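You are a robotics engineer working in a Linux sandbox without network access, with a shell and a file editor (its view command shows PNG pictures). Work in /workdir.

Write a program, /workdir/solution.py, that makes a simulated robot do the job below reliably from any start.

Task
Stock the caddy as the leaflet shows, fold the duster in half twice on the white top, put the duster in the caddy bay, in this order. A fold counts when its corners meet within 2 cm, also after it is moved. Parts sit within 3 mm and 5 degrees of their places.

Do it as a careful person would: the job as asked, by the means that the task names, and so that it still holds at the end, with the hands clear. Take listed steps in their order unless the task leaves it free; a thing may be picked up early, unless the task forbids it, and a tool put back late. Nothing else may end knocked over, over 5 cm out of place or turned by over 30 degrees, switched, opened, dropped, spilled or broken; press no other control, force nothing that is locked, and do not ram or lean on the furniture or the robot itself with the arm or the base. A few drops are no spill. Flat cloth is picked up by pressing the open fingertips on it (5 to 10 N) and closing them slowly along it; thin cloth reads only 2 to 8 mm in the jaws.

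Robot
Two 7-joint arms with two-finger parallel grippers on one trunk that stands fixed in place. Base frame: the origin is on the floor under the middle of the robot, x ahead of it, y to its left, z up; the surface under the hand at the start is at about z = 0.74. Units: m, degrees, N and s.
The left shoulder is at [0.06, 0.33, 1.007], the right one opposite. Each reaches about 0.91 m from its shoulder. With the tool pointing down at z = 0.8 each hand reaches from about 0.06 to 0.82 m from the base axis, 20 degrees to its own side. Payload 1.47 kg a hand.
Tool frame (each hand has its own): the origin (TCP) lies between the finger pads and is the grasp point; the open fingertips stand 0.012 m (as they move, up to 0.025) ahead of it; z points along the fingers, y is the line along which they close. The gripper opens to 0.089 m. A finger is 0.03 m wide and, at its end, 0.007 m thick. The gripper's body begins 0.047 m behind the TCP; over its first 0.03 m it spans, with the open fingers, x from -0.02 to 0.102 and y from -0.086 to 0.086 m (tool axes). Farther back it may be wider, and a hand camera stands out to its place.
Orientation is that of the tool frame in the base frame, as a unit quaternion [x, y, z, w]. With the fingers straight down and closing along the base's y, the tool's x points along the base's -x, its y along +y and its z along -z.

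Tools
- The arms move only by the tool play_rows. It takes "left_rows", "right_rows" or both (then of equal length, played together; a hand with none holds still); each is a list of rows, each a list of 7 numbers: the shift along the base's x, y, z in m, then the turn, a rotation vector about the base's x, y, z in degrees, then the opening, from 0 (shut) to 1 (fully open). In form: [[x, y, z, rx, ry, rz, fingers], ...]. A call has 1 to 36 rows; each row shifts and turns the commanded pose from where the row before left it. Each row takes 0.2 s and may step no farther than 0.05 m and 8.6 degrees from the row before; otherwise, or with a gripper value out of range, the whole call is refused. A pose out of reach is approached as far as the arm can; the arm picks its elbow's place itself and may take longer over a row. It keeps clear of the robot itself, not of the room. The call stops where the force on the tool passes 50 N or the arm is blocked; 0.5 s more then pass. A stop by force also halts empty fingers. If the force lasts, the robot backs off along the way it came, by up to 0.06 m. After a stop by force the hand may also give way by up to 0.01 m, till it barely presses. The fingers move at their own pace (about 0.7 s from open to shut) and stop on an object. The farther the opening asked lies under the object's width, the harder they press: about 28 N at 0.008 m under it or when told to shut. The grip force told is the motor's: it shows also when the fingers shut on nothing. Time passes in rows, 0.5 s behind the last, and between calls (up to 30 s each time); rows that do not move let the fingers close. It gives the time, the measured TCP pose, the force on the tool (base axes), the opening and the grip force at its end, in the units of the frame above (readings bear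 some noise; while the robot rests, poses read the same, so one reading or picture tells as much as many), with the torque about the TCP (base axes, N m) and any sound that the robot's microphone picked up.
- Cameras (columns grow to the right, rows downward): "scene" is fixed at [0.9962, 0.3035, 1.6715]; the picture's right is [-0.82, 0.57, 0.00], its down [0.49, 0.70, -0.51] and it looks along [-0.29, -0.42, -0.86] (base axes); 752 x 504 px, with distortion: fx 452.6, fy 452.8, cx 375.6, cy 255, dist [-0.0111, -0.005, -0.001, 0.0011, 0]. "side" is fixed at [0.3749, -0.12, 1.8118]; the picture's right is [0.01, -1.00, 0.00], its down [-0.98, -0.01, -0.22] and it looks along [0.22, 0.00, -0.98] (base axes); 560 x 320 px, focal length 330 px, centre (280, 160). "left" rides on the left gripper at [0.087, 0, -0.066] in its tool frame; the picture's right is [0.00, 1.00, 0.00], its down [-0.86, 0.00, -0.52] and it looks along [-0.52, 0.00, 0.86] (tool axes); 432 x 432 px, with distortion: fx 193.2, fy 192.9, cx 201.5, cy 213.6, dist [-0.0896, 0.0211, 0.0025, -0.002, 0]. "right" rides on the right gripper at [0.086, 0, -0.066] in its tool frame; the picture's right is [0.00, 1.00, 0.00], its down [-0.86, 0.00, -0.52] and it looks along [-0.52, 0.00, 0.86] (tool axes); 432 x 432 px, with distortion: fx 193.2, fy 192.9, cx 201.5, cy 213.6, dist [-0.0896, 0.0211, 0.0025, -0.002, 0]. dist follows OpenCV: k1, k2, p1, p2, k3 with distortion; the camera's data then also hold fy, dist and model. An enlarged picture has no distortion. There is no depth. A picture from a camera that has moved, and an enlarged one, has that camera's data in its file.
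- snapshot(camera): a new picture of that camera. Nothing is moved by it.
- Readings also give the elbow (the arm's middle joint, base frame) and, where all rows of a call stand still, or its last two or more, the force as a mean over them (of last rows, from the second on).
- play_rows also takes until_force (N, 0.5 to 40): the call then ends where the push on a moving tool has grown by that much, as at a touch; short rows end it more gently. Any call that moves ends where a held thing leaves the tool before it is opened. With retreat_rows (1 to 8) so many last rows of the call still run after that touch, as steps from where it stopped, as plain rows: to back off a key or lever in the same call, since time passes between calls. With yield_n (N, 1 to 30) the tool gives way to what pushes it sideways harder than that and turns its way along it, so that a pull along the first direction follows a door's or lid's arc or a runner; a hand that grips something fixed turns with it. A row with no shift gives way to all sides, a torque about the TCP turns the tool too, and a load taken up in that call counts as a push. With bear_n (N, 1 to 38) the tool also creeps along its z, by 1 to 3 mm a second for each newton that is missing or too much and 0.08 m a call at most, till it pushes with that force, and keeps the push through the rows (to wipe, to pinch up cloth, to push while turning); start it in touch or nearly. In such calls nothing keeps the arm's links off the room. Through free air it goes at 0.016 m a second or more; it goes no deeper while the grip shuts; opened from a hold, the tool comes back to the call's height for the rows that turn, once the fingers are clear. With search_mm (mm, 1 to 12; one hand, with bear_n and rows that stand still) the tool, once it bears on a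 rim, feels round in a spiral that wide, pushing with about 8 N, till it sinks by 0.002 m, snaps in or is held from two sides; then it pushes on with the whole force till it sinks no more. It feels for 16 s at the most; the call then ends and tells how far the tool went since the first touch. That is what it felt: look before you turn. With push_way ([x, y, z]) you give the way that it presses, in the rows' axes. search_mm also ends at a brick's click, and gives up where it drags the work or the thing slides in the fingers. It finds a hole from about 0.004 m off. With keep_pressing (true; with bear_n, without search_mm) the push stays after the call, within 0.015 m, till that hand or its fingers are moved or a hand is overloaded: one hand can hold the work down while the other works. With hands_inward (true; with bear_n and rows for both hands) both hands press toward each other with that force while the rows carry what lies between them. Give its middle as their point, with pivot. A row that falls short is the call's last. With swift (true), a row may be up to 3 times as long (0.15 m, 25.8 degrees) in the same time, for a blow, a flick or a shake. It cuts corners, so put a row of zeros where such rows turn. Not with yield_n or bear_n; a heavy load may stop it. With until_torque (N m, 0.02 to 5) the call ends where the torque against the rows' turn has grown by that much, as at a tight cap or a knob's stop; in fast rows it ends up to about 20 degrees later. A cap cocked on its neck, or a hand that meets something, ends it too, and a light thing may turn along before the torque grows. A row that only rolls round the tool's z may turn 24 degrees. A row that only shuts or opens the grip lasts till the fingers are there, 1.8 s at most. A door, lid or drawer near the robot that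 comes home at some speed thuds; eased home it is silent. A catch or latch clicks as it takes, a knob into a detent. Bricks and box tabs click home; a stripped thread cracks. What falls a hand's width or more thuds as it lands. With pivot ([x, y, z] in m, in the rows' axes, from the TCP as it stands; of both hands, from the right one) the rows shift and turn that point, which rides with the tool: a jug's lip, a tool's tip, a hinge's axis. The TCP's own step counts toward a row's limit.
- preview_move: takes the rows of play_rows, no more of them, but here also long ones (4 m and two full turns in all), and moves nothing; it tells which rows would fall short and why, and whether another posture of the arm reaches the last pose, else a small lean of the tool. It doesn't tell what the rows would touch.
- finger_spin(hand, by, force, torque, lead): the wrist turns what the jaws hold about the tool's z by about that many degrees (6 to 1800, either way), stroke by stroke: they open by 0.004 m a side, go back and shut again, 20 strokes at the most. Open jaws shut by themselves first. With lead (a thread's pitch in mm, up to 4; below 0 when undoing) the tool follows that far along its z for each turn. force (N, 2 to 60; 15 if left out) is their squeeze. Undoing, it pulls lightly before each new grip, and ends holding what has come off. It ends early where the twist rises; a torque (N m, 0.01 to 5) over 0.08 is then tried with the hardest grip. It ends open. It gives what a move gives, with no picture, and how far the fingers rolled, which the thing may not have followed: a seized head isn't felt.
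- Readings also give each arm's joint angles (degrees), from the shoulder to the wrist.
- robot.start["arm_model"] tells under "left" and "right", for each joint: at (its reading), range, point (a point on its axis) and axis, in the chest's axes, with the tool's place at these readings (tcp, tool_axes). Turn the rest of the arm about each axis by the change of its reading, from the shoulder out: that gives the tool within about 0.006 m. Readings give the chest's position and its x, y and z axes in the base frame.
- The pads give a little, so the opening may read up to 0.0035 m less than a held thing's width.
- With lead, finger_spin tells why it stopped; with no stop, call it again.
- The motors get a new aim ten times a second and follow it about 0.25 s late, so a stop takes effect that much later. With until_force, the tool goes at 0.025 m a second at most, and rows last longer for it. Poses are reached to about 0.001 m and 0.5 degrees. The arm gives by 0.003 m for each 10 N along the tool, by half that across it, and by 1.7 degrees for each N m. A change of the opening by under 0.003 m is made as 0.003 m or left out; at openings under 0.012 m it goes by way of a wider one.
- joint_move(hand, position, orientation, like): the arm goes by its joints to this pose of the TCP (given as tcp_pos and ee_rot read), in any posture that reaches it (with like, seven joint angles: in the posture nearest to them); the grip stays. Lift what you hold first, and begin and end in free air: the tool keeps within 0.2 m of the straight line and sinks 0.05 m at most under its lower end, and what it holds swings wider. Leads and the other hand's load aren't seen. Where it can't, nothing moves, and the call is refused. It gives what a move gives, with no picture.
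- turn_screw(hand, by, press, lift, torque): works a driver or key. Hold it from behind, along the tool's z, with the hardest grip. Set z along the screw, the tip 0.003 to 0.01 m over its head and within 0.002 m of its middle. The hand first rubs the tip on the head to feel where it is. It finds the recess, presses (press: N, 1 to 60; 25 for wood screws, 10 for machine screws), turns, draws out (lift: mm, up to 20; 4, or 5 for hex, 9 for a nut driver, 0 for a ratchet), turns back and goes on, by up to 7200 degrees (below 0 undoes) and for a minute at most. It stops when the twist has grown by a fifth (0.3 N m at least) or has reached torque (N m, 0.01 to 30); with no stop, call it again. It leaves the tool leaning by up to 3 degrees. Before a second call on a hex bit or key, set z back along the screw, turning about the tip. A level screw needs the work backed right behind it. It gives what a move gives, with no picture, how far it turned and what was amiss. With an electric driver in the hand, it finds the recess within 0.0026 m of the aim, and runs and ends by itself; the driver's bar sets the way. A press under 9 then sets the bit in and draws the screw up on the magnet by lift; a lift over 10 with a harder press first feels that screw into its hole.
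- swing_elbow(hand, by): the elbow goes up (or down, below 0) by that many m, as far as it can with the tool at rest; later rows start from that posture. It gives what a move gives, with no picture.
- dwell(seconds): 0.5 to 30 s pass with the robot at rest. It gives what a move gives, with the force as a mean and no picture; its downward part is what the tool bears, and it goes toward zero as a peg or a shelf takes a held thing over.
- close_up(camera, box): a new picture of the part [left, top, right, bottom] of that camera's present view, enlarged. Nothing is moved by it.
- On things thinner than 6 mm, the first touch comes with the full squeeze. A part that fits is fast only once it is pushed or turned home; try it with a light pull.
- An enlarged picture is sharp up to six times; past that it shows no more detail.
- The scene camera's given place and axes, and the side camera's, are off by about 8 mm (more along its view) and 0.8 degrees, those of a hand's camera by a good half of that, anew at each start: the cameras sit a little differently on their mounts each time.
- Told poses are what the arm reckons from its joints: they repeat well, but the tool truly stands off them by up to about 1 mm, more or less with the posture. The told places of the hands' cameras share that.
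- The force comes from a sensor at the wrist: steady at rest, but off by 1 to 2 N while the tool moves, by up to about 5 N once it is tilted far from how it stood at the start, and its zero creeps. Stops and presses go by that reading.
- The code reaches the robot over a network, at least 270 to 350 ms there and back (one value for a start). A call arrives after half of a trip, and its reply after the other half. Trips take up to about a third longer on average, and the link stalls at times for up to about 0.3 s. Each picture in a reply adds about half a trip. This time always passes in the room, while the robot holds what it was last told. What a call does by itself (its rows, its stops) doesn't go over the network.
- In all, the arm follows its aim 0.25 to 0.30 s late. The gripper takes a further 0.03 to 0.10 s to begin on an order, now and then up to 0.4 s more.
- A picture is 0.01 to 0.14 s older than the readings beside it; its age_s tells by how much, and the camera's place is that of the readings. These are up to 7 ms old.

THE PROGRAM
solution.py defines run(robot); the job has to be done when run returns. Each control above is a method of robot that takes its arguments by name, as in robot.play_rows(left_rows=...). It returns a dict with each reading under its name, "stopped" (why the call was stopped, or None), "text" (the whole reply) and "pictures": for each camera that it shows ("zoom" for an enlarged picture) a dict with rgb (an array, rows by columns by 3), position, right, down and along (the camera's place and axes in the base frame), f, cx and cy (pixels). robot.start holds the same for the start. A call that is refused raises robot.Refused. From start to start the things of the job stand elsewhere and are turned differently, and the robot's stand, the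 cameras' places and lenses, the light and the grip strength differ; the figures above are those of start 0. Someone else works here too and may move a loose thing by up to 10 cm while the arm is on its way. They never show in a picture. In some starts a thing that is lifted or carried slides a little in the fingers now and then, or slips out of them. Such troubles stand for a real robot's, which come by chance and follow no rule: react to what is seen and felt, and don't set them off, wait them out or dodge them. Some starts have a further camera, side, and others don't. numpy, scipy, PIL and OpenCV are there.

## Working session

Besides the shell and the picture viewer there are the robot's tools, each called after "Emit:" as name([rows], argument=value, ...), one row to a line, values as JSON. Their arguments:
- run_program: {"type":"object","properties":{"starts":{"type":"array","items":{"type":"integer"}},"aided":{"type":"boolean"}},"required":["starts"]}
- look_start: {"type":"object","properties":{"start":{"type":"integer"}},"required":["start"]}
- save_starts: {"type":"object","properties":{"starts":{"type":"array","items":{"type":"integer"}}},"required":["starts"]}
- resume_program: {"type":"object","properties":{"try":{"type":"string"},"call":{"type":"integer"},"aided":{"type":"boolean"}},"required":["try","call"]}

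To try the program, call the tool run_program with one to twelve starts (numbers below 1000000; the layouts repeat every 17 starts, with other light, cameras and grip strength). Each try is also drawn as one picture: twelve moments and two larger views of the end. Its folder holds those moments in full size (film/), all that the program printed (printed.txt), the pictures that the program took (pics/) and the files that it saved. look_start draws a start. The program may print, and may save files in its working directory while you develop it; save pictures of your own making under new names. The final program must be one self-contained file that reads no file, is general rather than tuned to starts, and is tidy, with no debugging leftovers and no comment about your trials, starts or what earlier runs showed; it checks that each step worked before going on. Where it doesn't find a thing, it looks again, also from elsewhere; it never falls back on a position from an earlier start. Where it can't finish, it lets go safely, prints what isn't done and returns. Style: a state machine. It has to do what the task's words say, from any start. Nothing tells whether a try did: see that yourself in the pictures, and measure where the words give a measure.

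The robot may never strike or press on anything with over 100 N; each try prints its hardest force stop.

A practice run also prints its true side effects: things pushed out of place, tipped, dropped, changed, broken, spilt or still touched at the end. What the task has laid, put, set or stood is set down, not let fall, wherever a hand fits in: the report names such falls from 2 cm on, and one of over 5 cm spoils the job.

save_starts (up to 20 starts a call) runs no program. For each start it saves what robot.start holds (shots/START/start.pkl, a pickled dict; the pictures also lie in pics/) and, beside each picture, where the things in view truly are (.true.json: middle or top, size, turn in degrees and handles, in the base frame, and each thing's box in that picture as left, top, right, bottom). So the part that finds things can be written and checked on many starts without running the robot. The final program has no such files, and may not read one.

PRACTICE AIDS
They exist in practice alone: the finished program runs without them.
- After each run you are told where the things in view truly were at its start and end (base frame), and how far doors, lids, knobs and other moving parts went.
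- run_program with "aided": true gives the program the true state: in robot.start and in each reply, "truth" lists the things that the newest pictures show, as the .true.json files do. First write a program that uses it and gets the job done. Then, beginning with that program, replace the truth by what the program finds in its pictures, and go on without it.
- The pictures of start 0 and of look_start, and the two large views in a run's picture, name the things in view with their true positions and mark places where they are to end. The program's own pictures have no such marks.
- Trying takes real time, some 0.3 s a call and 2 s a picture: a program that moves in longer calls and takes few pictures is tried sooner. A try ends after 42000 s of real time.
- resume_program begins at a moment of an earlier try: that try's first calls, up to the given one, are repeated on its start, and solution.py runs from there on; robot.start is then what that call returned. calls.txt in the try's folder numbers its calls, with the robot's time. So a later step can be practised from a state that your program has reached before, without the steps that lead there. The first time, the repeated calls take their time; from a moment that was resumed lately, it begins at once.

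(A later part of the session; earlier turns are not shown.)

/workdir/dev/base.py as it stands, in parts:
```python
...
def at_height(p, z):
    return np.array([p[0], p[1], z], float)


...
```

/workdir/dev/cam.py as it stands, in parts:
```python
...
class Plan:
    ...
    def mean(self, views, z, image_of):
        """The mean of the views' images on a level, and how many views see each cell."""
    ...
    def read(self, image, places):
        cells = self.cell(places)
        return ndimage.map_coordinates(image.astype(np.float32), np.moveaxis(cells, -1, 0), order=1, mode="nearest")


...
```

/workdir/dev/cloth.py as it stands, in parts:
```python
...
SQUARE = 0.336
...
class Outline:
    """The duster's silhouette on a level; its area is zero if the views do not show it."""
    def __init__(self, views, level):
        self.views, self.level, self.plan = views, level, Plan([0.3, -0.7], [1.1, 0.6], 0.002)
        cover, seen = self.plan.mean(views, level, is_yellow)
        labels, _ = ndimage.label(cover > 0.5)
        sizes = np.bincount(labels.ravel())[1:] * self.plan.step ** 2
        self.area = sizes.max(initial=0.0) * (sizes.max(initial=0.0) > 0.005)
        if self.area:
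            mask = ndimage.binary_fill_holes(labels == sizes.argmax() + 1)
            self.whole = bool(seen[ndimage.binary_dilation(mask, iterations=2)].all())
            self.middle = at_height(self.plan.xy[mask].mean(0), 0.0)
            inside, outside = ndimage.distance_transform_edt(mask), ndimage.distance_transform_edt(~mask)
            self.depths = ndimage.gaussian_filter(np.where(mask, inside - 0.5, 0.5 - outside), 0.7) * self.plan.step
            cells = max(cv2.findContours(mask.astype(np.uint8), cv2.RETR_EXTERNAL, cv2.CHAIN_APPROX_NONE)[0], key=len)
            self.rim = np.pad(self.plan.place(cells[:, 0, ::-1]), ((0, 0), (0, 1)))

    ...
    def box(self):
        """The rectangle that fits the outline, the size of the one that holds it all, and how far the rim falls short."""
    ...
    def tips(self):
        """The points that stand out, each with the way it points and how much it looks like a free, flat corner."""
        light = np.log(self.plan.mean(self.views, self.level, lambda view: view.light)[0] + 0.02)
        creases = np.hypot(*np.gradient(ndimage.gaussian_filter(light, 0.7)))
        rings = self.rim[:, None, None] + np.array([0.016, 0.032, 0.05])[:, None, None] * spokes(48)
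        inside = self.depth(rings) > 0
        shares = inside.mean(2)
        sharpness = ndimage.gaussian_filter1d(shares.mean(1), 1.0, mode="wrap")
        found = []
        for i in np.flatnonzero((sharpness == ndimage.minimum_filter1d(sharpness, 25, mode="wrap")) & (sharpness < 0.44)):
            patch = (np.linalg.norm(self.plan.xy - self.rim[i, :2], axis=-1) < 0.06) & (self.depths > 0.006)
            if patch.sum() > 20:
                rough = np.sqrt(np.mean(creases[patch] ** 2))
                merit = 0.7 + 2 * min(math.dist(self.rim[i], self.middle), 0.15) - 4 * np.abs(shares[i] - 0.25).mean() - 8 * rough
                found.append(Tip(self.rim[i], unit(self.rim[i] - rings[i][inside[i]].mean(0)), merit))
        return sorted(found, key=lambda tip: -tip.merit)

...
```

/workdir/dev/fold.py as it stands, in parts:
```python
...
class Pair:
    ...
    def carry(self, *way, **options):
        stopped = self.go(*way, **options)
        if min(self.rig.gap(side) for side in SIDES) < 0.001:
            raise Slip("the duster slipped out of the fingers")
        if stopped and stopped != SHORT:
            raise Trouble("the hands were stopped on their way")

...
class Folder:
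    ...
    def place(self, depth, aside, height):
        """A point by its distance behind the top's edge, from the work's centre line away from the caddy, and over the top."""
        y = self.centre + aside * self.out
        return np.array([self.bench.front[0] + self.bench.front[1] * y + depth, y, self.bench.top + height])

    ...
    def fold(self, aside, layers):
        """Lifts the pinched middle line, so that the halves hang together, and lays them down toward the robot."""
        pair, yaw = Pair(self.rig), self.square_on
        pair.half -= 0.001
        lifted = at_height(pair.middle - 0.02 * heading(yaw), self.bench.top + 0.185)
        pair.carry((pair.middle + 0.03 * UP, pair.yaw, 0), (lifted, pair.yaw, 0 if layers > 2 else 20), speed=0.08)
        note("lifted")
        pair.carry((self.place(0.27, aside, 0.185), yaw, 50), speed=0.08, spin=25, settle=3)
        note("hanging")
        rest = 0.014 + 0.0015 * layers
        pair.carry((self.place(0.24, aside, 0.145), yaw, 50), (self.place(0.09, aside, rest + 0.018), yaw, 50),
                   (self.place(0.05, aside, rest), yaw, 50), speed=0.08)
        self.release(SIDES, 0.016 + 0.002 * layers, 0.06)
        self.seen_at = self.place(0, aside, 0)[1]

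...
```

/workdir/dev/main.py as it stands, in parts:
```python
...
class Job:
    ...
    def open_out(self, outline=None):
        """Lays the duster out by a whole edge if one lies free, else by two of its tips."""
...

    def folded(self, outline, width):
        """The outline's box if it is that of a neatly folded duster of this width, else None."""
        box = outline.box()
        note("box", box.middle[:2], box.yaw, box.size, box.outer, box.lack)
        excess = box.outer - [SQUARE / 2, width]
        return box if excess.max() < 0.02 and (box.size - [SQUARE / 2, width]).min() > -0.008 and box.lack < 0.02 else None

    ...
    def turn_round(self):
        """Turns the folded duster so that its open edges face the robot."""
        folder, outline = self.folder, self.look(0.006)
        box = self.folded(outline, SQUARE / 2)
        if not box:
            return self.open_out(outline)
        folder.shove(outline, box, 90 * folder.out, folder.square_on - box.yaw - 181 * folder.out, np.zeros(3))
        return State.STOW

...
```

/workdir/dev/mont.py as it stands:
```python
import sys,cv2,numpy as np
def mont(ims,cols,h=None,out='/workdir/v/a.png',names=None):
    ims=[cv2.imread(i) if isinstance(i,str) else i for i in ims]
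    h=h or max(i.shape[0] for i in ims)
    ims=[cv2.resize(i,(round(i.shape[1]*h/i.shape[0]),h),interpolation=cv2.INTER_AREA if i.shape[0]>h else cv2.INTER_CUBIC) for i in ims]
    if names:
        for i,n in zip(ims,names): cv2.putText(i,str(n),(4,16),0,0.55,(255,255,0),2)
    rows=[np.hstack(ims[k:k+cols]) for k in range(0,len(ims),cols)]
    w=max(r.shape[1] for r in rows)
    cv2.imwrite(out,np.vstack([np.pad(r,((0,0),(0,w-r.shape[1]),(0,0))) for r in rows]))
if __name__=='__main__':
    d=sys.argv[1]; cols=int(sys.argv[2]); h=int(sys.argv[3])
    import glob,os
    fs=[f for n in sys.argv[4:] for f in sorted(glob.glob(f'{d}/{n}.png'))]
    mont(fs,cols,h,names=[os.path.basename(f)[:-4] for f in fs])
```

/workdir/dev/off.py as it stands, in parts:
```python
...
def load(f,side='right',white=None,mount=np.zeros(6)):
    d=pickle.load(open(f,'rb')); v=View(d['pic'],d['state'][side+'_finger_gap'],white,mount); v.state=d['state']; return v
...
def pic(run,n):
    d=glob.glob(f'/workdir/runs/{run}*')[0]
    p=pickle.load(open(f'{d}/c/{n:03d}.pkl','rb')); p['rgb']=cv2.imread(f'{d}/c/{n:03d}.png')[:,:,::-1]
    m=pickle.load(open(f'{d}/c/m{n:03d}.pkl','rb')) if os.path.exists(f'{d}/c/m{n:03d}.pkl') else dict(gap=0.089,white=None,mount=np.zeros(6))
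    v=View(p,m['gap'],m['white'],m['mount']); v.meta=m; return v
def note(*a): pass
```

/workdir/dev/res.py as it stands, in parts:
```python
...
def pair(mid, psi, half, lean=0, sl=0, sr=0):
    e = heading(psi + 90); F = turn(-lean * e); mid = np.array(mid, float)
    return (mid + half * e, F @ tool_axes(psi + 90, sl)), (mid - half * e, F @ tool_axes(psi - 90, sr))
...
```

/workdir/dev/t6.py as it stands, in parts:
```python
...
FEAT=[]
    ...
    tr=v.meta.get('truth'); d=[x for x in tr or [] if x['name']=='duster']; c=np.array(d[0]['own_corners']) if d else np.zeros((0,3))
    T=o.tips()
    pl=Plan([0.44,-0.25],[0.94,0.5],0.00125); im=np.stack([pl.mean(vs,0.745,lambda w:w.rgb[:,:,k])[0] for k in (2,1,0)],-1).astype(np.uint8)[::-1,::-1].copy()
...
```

View /workdir/runs/040_start3/film.png

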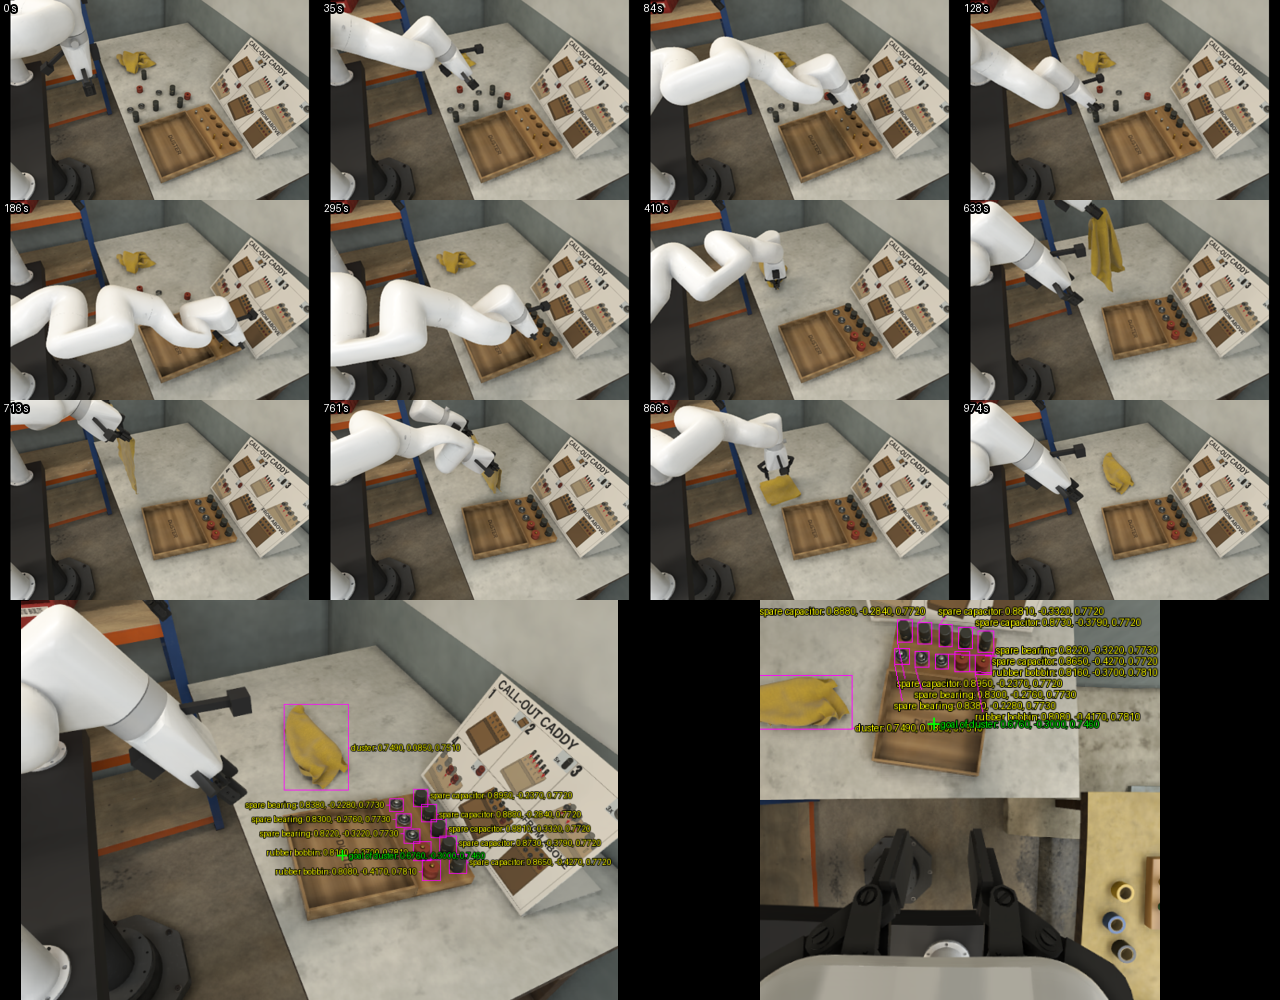

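```bash
cd /workdir/dev; ./ll 040 "pic|STATE" 60 | tr '\n' ';' | cut -c1-1200; ./ll 040 . 200 | sed -n '/STATE FOLD_ONCE 733/,/STATE FOLD_TWICE/p' | grep -v "#" | cut -c1-170
```

```text
 # STATE FOLD_ONCE 594.5;312 pic right ;314 pic right ;316 pic right ;318 pic right ;321 pic left ;329 pic right ;331 pic right ; # STATE FOLD_ONCE 685.4;347 pic right ;350 pic left ;351 pic right ; # STATE FOLD_ONCE 733.3;367 pic right ;370 pic left ;371 pic right ; # STATE FOLD_TWICE 779.0;386 pic right ;391 pic left ;392 pic right ; # STATE TURN_ROUND 842.3;407 pic right ;409 pic right ; # STATE STOW 864.8;416 pic right ;418 pic right ; # STATE STOW 880.0;425 pic right ;427 pic right ; # STATE STOW 893.0;433 pic right ;435 pic right ;438 pic left ;446 pic right ;448 pic right ;
366 t736.8/1804 |r[.504 .013 .979] F[ .5 -.1 1. ] g88.9/0 
367 pic right 
368 t741.1/1808 |r[ .669 -.131 .843] F[1.1 .1 .4] g43.6/0 
369 t744.5/1810 |l[.698 .175 .843] F[-1.2 -.9 1.2] g43.1/0 
370 pic left 
371 pic right 
372 t747.7/1814 |l[.699 .176 .772] F[-1. .2 .8] g43.1/0 |r[ .669 -.131 .771] F[ 1.1 -.4 -.1] g43.6/0 
373 t749.2/1818 |l[.699 .175 .766] F[-2.6 .2 6.6] g43.6/1 |r[ .670 -.130 .766 ] F[-1. -1.1 7.6] g44.0/1 
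374 t752.2/1830 |l[.699 .175 .767] F[-3. -.2 8.7] g2.4/24 |r[ .671 -.130 .767] F[ 1.5 -.1 7.4] g2.4/18 
375 t753.7/1838 |l[.698 .175 .770] F[-1.1 -.6 .6] g2.4/24 |r[ .669 -.131 .769] F[ .9 -.3 . ] g2.4/17 
376 t757.0/1854 |l[.671 .176 .945] F[ .1 -.6 -.3] g2.4/24 |r[ .641 -.128 .944] F[.9 .4 .1] g2.4/18 
378 t760.4/1872 |l[.749 .173 .938] F[ 1.3 -1.1 -.3] g2.4/23 |r[ .750 -.133 .939] F[ . -.6 1.6] g2.4/18 
380 t766.5/1906 |l[.529 .173 .771] F[ 1.8 -1.2 .2] g2.4/24 |r[ .529 -.131 .771 ] F[ .1 -.5 1.6] g2.4/18 
381 t768.4/1915 |l[.529 .173 .771] F[ 1.5 -1. .3] g20.5/0 |r[ .529 -.131 .770] F[ .2 -.7 1.8] g20.5/0 
382 t771.2/1920 |l[.483 .172 .889] F[ 1.2 -.7 -.1] g20.5/0 |r[ .483 -.131 .889] F[ .2 -.9 1.6] g20.0/0 
383 joint t775.2/1923 |l[.459 .329 1.080] F[ .6 -.5 .2] g20.5/0 
384 joint t779.0/1926 |r[ .460 -.330 1.080] F[ .7 -.1 1.2] g20.0/0 
```

```bash
cd /workdir/dev; ./show 3 480 040:367,377,379,386,407,433
```

```text
(no output)
```

View /workdir/v/a.png

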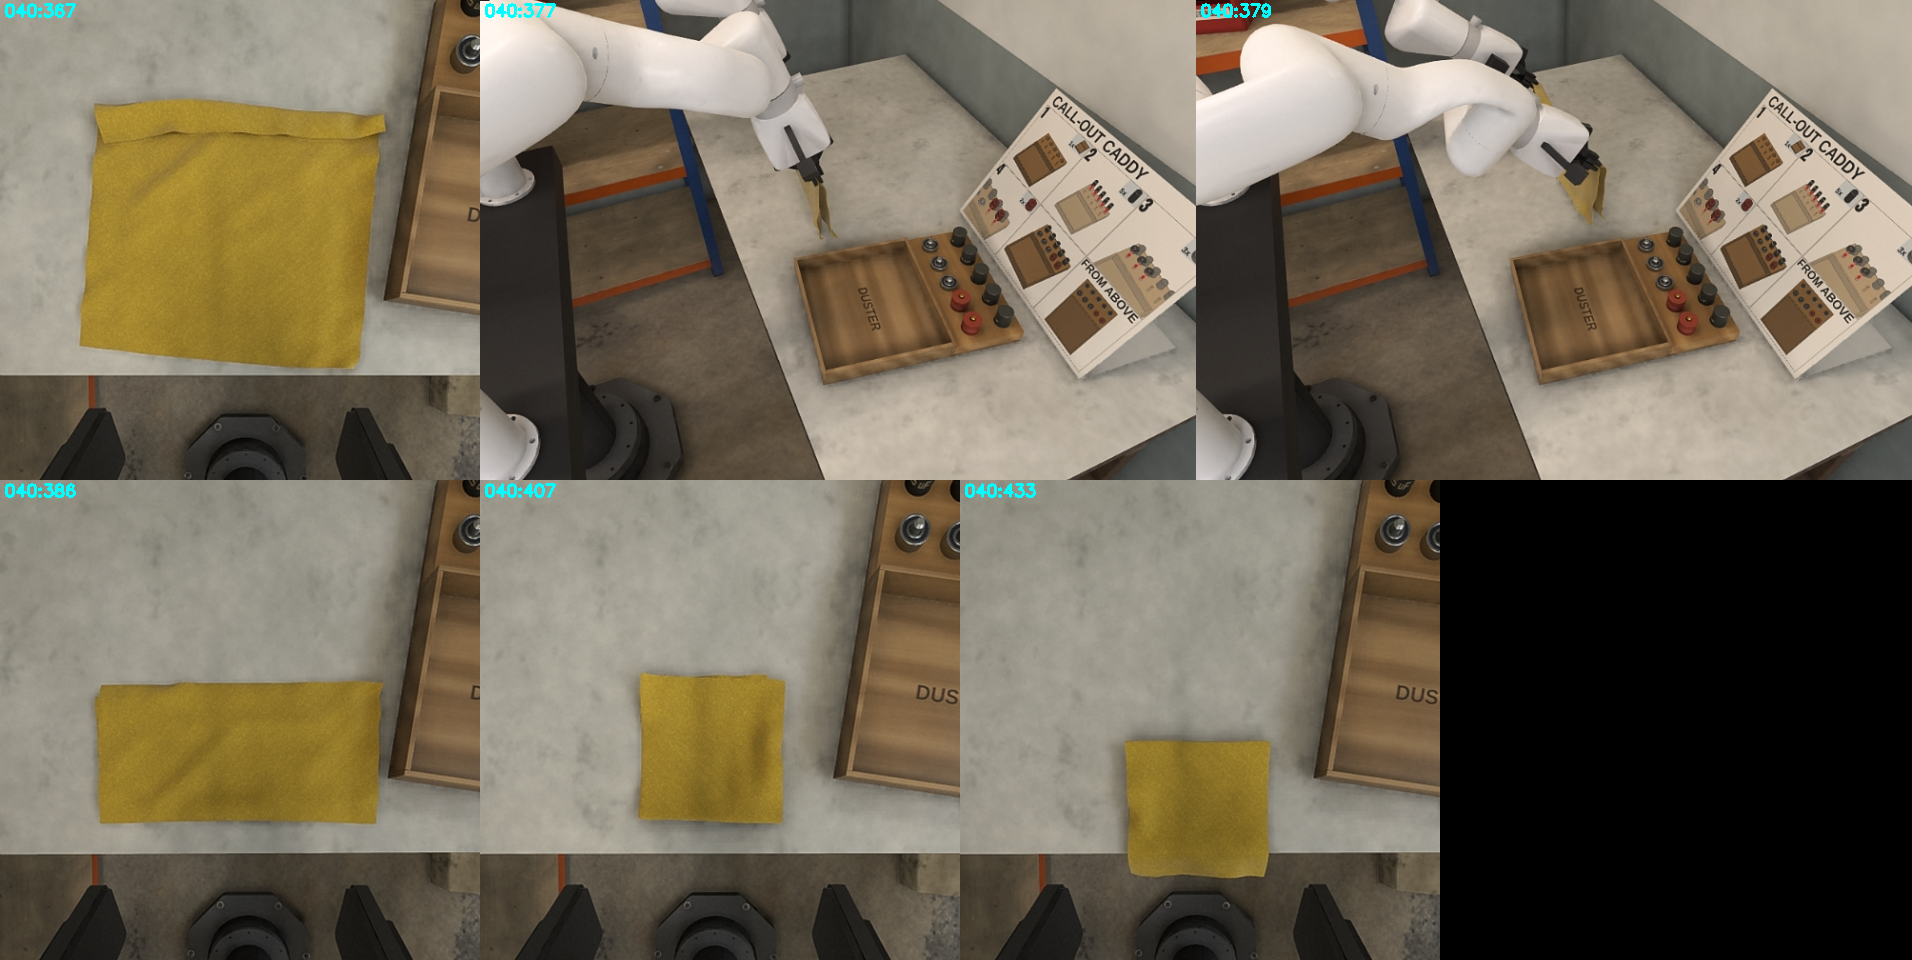

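```bash
cd /workdir/dev; cat > tc.py <<'E'
import sys,pickle,glob,numpy as np
for a in sys.argv[1:]:
    run,ns=a.split(':'); d=glob.glob(f'/workdir/runs/{run}*')[0]
    for n in ns.split(','):
        m=pickle.load(open(f'{d}/c/m{int(n):03d}.pkl','rb')); t=[x for x in m['truth'] if x['name']=='duster'][0]
        print(run,n,t['own_corners'],t['lies_open'])
E
python3 tc.py 040:367,386,407,416,433; grep -n "GAP\|FOUR" /workdir/runs/03[0-6]*/log.txt | cut -c15-170 | head -30; cat x1[3-6].py | grep -n "tips(\|duo(" | cut -c1-220 | head -20
```

```text
040 367 [[0.531, 0.206, 0.741], [0.766, 0.169, 0.747], [0.777, -0.155, 0.749], [0.503, -0.124, 0.741]] 0.88
040 386 [[0.667, 0.188, 0.741], [0.699, 0.184, 0.741], [0.694, -0.15, 0.749], [0.682, -0.132, 0.741]] 0.49
040 407 [[0.704, -0.065, 0.743], [0.695, -0.1, 0.751], [0.692, -0.095, 0.741], [0.694, -0.095, 0.741]] 0.26
040 416 [[0.537, 0.032, 0.744], [0.544, 0.068, 0.753], [0.546, 0.063, 0.741], [0.545, 0.061, 0.741]] 0.26
040 433 [[0.47, 0.031, 0.723], [0.469, 0.063, 0.732], [0.483, 0.061, 0.724], [0.482, 0.06, 0.728]] 0.26
030_start3/log.txt:2:  # GAP hang [ 3  4 12] [32  2 11] [0.814 0.032 0.777] 332 330
030_start3/log.txt:4:  # GAP laid [-1  0  2] [ 2 -5  3] [0.722 0.031 0.743] 336 331
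030_start3/log.txt:7:  # GAP free [0 0 2] [ 2 -5  3] [0.722 0.031 0.743] 336 331
030_start3/log.txt:13:  # GAP later [0 0 2] [ 2 -5  3] [0.722 0.031 0.743] 336 331
031_start3/log.txt:12:  # FOUR up [0.689 0.021 0.748] [[19, 24, -1], [13, 17, -7], [-18, -15, 2], [-15, -27, 5]] max 62 0.1
031_start3/log.txt:14:  # FOUR hang [ 0.79  -0.089  0.775] [[28, -2, 8], [18, 0, -2], [-13, -1, -4], [-32, 3, -1]] max 62 0.08
031_start3/log.txt:16:  # FOUR laid [ 0.715 -0.099  0.742] [[0, -5, 1], [3, -4, 0], [2, 7, 0], [-5, 2, -1]] max 12 0.26
031_start3/log.txt:24:  # FOUR free [ 0.716 -0.099  0.742] [[1, -5, 1], [3, -4, -1], [2, 7, 0], [-5, 2, -1]] max 12 0.27
032_start3/log.txt:8:  # FOUR up [ 0.71  -0.083  0.773] [[9, -21, 39], [18, 7, 0], [-5, 1, -9], [-22, 13, -32]] max 85 0.1
032_start3/log.txt:10:  # FOUR over [ 0.735 -0.414  0.772] [[23, -43, 38], [17, 4, -4], [0, -13, -10], [-40, 51, -25]] max 130 0.1
032_start3/log.txt:12:  # FOUR laid [ 0.72  -0.414  0.748] [[-19, -37, -1], [24, 5, 4], [17, -16, 0], [-24, 49, -1]] max 86 0.21
032_start3/log.txt:19:  # FOUR free [ 0.723 -0.415  0.748] [[-12, -39, -1], [23, 3, 2], [16, -15, 0], [-26, 51, -1]] max 91 0.22
033_start3/log.txt:7:  # FOUR pinched [ 0.703 -0.083  0.743] [[-4, 0, 2], [3, -4, 1], [4, 3, -1], [-2, 0, -2]] max 9 0.24
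033_start3/log.txt:9:  # FOUR up [ 0.629 -0.072  0.846] [[-5, 41, 112], [-5, 39, 98], [12, -39, -106], [-2, -40, -106]] max 233 0.13
033_start3/log.txt:11:  # FOUR over [ 0.609 -0.263  0.848] [[-20, -33, 111], [-19, -34, 98], [23, 42, -107], [15, 24, -103]] max 235 0.14
033_start3/log.txt:13:  # FOUR laid [ 0.663 -0.331  0.751] [[53, -116, -3], [33, -99, -4], [-46, 114, 0], [-41, 102, 7]] max 250 0.28
033_start3/log.txt:19:  # FOUR free [ 0.662 -0.339  0.751] [[60, -139, -3], [25, -89, -2], [-44, 120, -1], [-40, 109, 6]] max 279 0.31
034_start3/log.txt:5:  # FOUR quarter [ 0.563 -0.1    0.742] [[-6, 1, 2], [-4, -3, 0], [7, -1, -1], [2, 5, -1]] max 13 0.26
034_start3/log.txt:7:  # FOUR half [0.558 0.056 0.742] [[2, 7, 2], [-3, 4, -1], [-1, -7, -1], [4, -2, -1]] max 15 0.26
035_start3/log.txt:5:  # FOUR slid [0.475 0.058 0.733] [[-1, 7, 7], [-3, 3, -2], [0, -8, -3], [4, -3, -1]] max 18 0.27
036_start3/log.txt:6:  # FOUR gripped [0.474 0.058 0.75 ] [[-2, 7, 4], [-5, 4, 1], [0, -8, -2], [5, -4, -5]] max 16 0.26
036_start3/log.txt:8:  # FOUR up [0.607 0.058 0.931] [[-2, 7, 2], [-4, 4, 1], [1, -8, -1], [7, -3, -4]] max 16 0.11
036_start3/log.txt:10:  # FOUR over [ 0.688 -0.272  0.93 ] [[-1, 8, 2], [-4, 5, 1], [-1, -8, 0], [5, -5, -4]] max 16 0.11
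036_start3/log.txt:12:  # FOUR laid [ 0.584 -0.271  0.777] [[0, 8, 2], [-3, 5, 3], [-1, -8, 0], [2, -4, -6]] max 16 0.24
036_start3/log.txt:20:  # FOUR free [ 0.559 -0.273  0.749] [[5, 7, 1], [-1, 4, 0], [0, -7, 0], [-4, -5, -2]] max 15 0.27
5:    def T(x, z, l): return tips([x, 0.033, z], 0, h, l)
6:    duo(rig, T(0.79, 0.925, 50), speed=0.1); gaps(rig, 'hang')
7:    duo(rig, T(0.76, 0.885, 50), T(0.61, 0.775, 50), T(0.57, 0.757, 50), speed=0.08); gaps(rig, 'laid')
22:    duo(rig, tips(at_height(m, 0.925), 90, h, 0, -25, 8), speed=0.08); four(rig, 'up')
23:    duo(rig, tips([0.70, 0, 0.925], 45, h, 25, -20, 0), tips([0.79, -0.02, 0.925], 0, h, 50, -12, -12), speed=0.08, spin=25); four(rig, 'hang')
24:    def T(x, z, l): return tips([x, -0.02, z], 0, h, l, -12, -12)
25:    duo(rig, T(0.76, 0.885, 50), T(0.61, 0.777, 50), T(0.57, 0.76, 50), speed=0.08); four(rig, 'laid')
```

```bash
cd /workdir/dev; python3 - <<'E'
import re
s=open('cloth.py').read()
s=s.replace("""            self.whole = bool(""","""            self.raised = (cover > 0.2) & (cover < 0.8)
            self.whole = bool(""")
s=s.replace("""            patch = (np.linalg.norm(self.plan.xy - self.rim[i, :2], axis=-1) < 0.06) & (self.depths > 0.006)
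            if patch.sum() > 20:
                rough = np.sqrt(np.mean(creases[patch] ** 2))
                merit = 0.7 + 2 * min(math.dist(self.rim[i], self.middle), 0.15) - 4 * np.abs(shares[i] - 0.25).mean() - 8 * rough
""","""            away = np.linalg.norm(self.plan.xy - self.rim[i, :2], axis=-1)
            patch = (away < 0.06) & (self.depths > 0.006)
            if patch.sum() > 20 and self.seen[away < 0.012].all():
                rough, raised = np.sqrt(np.mean(creases[patch] ** 2)), self.raised[away < 0.04].mean()
                FEAT.append((self.rim[i][:2].round(2), round(raised, 2)))
                merit = (0.75 + 2 * min(math.dist(self.rim[i], self.middle), 0.15) - 4 * np.abs(shares[i] - 0.25).mean()
                         - 8 * rough - 3 * raised)
""")
s=s.replace("cover, seen = self.plan.mean(views, level, is_yellow)","cover, self.seen = self.plan.mean(views, level, is_yellow)").replace("bool(seen[","bool(self.seen[")
open('cloth.py','w').write(s)
E
./ll 039 "pic|BY|outline" 50 | tr '\n' ';' | cut -c1-1500; sed -i 's/^    T=o.tips()/    T=o.tips(); print(ns,[(a.tolist(),float(b)) for a,b in FEAT])/' t6.py
```

```text
190 pic right ; # outline .21 True [.679 .220] TRUE [90,102,112,1; # BY DRAW;193 pic left ;201 pic right ;203 pic right ;219 pic right ; # outline .34 True [ .789 -.002] TRUE [128,146,14; # BY DRAW;222 pic left ;230 pic right ;232 pic right ;248 pic right ; # outline .5 True [.769 .014] TRUE [148,169,243,2; # BY PAIR;251 pic left ;252 pic right ;271 pic right ; # outline .49 True [.758 .015] TRUE [149,172,226,; # BY PAIR;274 pic left ;275 pic right ;291 pic right ; # outline .32 True [ .790 -.031] TRUE [74,99,115,; # BY DRAW;294 pic left ;302 pic right ;304 pic right ;
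```

```bash
cd /workdir/dev; python3 t6.py 039:190+193,190 040:312+314+316+318,433+435 
```

```text
[190, 193] [([0.6, 0.23], 0.32), ([0.64, 0.12], 0.12), ([0.78, 0.16], 0.14), ([0.77, 0.27], 0.03), ([0.6, 0.32], 0.17)]
[190] [([0.6, 0.23], 0.02), ([0.61, 0.15], 0.02), ([0.65, 0.12], 0.01), ([0.77, 0.15], 0.02), ([0.77, 0.27], 0.03), ([0.65, 0.31], 0.02), ([0.6, 0.32], 0.01)]
[312, 314, 316, 318] [([0.56, -0.16], 0.13), ([0.58, -0.18], 0.07), ([0.75, -0.19], 0.06), ([0.82, -0.16], 0.16), ([0.84, -0.12], 0.13), ([0.54, -0.01], 0.04), ([0.52, -0.05], 0.05)]
[433, 435] [([0.47, -0.09], 0.03), ([0.63, -0.1], 0.02), ([0.63, 0.06], 0.02), ([0.48, 0.06], 0.03)]
```

View /workdir/v/a.png

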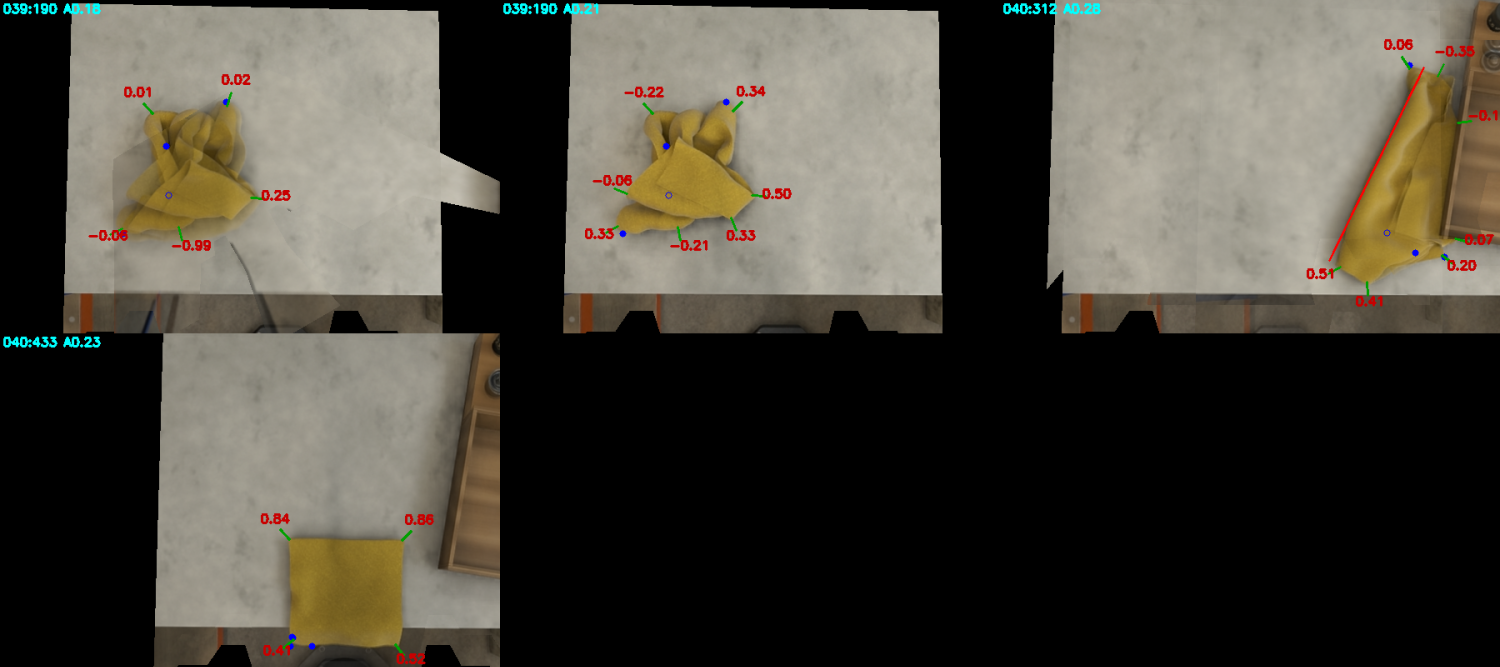

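```bash
cd /workdir/dev; python3 - <<'E'
s=open('cloth.py').read()
s=s.replace("""            self.raised = (cover > 0.2) & (cover < 0.8)
""","")
s=s.replace("""                rough, raised = np.sqrt(np.mean(creases[patch] ** 2)), self.raised[away < 0.04].mean()
                FEAT.append((self.rim[i][:2].round(2), round(raised, 2)))
                merit = (0.75 + 2 * min(math.dist(self.rim[i], self.middle), 0.15) - 4 * np.abs(shares[i] - 0.25).mean()
                         - 8 * rough - 3 * raised)
""","""                rough, stubby = np.sqrt(np.mean(creases[patch] ** 2)), max(0.135 - math.dist(self.rim[i], self.middle), 0)
                merit = 1 - 4 * np.abs(shares[i] - 0.25).mean() - 8 * rough - 10 * stubby
""")
open('cloth.py','w').write(s)
s=open('fold.py').read()
s=s.replace("""        pair.carry((self.place(0.27, aside, 0.185), yaw, 50), speed=0.08, spin=25, settle=3)
        note("hanging")
        rest = 0.014 + 0.0015 * layers
        pair.carry((self.place(0.24, aside, 0.145), yaw, 50), (self.place(0.09, aside, rest + 0.018), yaw, 50),
                   (self.place(0.05, aside, rest), yaw, 50), speed=0.08)
""","""        pair.carry((self.place(0.305, aside, 0.18), yaw, 50), speed=0.08, spin=25, settle=3)
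        note("hanging")
        rest = 0.014 + 0.0015 * layers
        way = (0.29, 0.165), (0.195, 0.135), (0.08, rest + 0.016), (0.05, rest)
        pair.carry(*((self.place(depth, aside, height), yaw, 50) for depth, height in way), speed=0.08)
""")
open('fold.py','w').write(s)
s=open('main.py').read()
s=s.replace('''    def folded(self, outline, width):''','''    def folded(self, outline, width, droop=0.0):''')
s=s.replace("(box.size - [SQUARE / 2, width]).min() > -0.008 and","(box.size - [SQUARE / 2 - droop, width]).min() > -0.009 and")
s=s.replace('''        box = self.folded(outline, SQUARE / 2)
        if not box or self.repeats > 5:
            return self.open_out(outline)
        shift = folder.place(box.size[0] / 2 - self.OVERHANG, -0.04, 0.0) - at_height(box.middle, self.bench.top)
''','''        box = self.folded(outline, SQUARE / 2, 0.012)
        if not box or self.repeats > 5:
            return self.open_out(outline)
        goal = folder.place(SQUARE / 2 + 0.003 - self.OVERHANG - box.size[0] / 2, -0.04, 0.0)
        shift = goal - at_height(box.middle, self.bench.top)
''')
open('main.py','w').write(s)
E
sed -i 's/; print(ns,\[(a.tolist(),float(b)) for a,b in FEAT\])//' t6.py; python3 - <<'E'
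exec(open('/workdir/dev/off.py').read())
o=Outline([pic('039',190)],0.743); print([(t.point[:2].round(2).tolist(),round(t.merit,2)) for t in o.tips()], o.middle)
E
./go 3 310 FOLD_ONCE 8
```

```text
[([0.6, 0.32], np.float64(0.34)), ([0.64, 0.12], np.float64(0.32)), ([0.78, 0.16], np.float64(0.27)), ([0.65, 0.31], np.float64(-0.38)), ([0.77, 0.27], np.float64(-0.44))] [0.6796 0.2203 0.    ]
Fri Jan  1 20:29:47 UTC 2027
```

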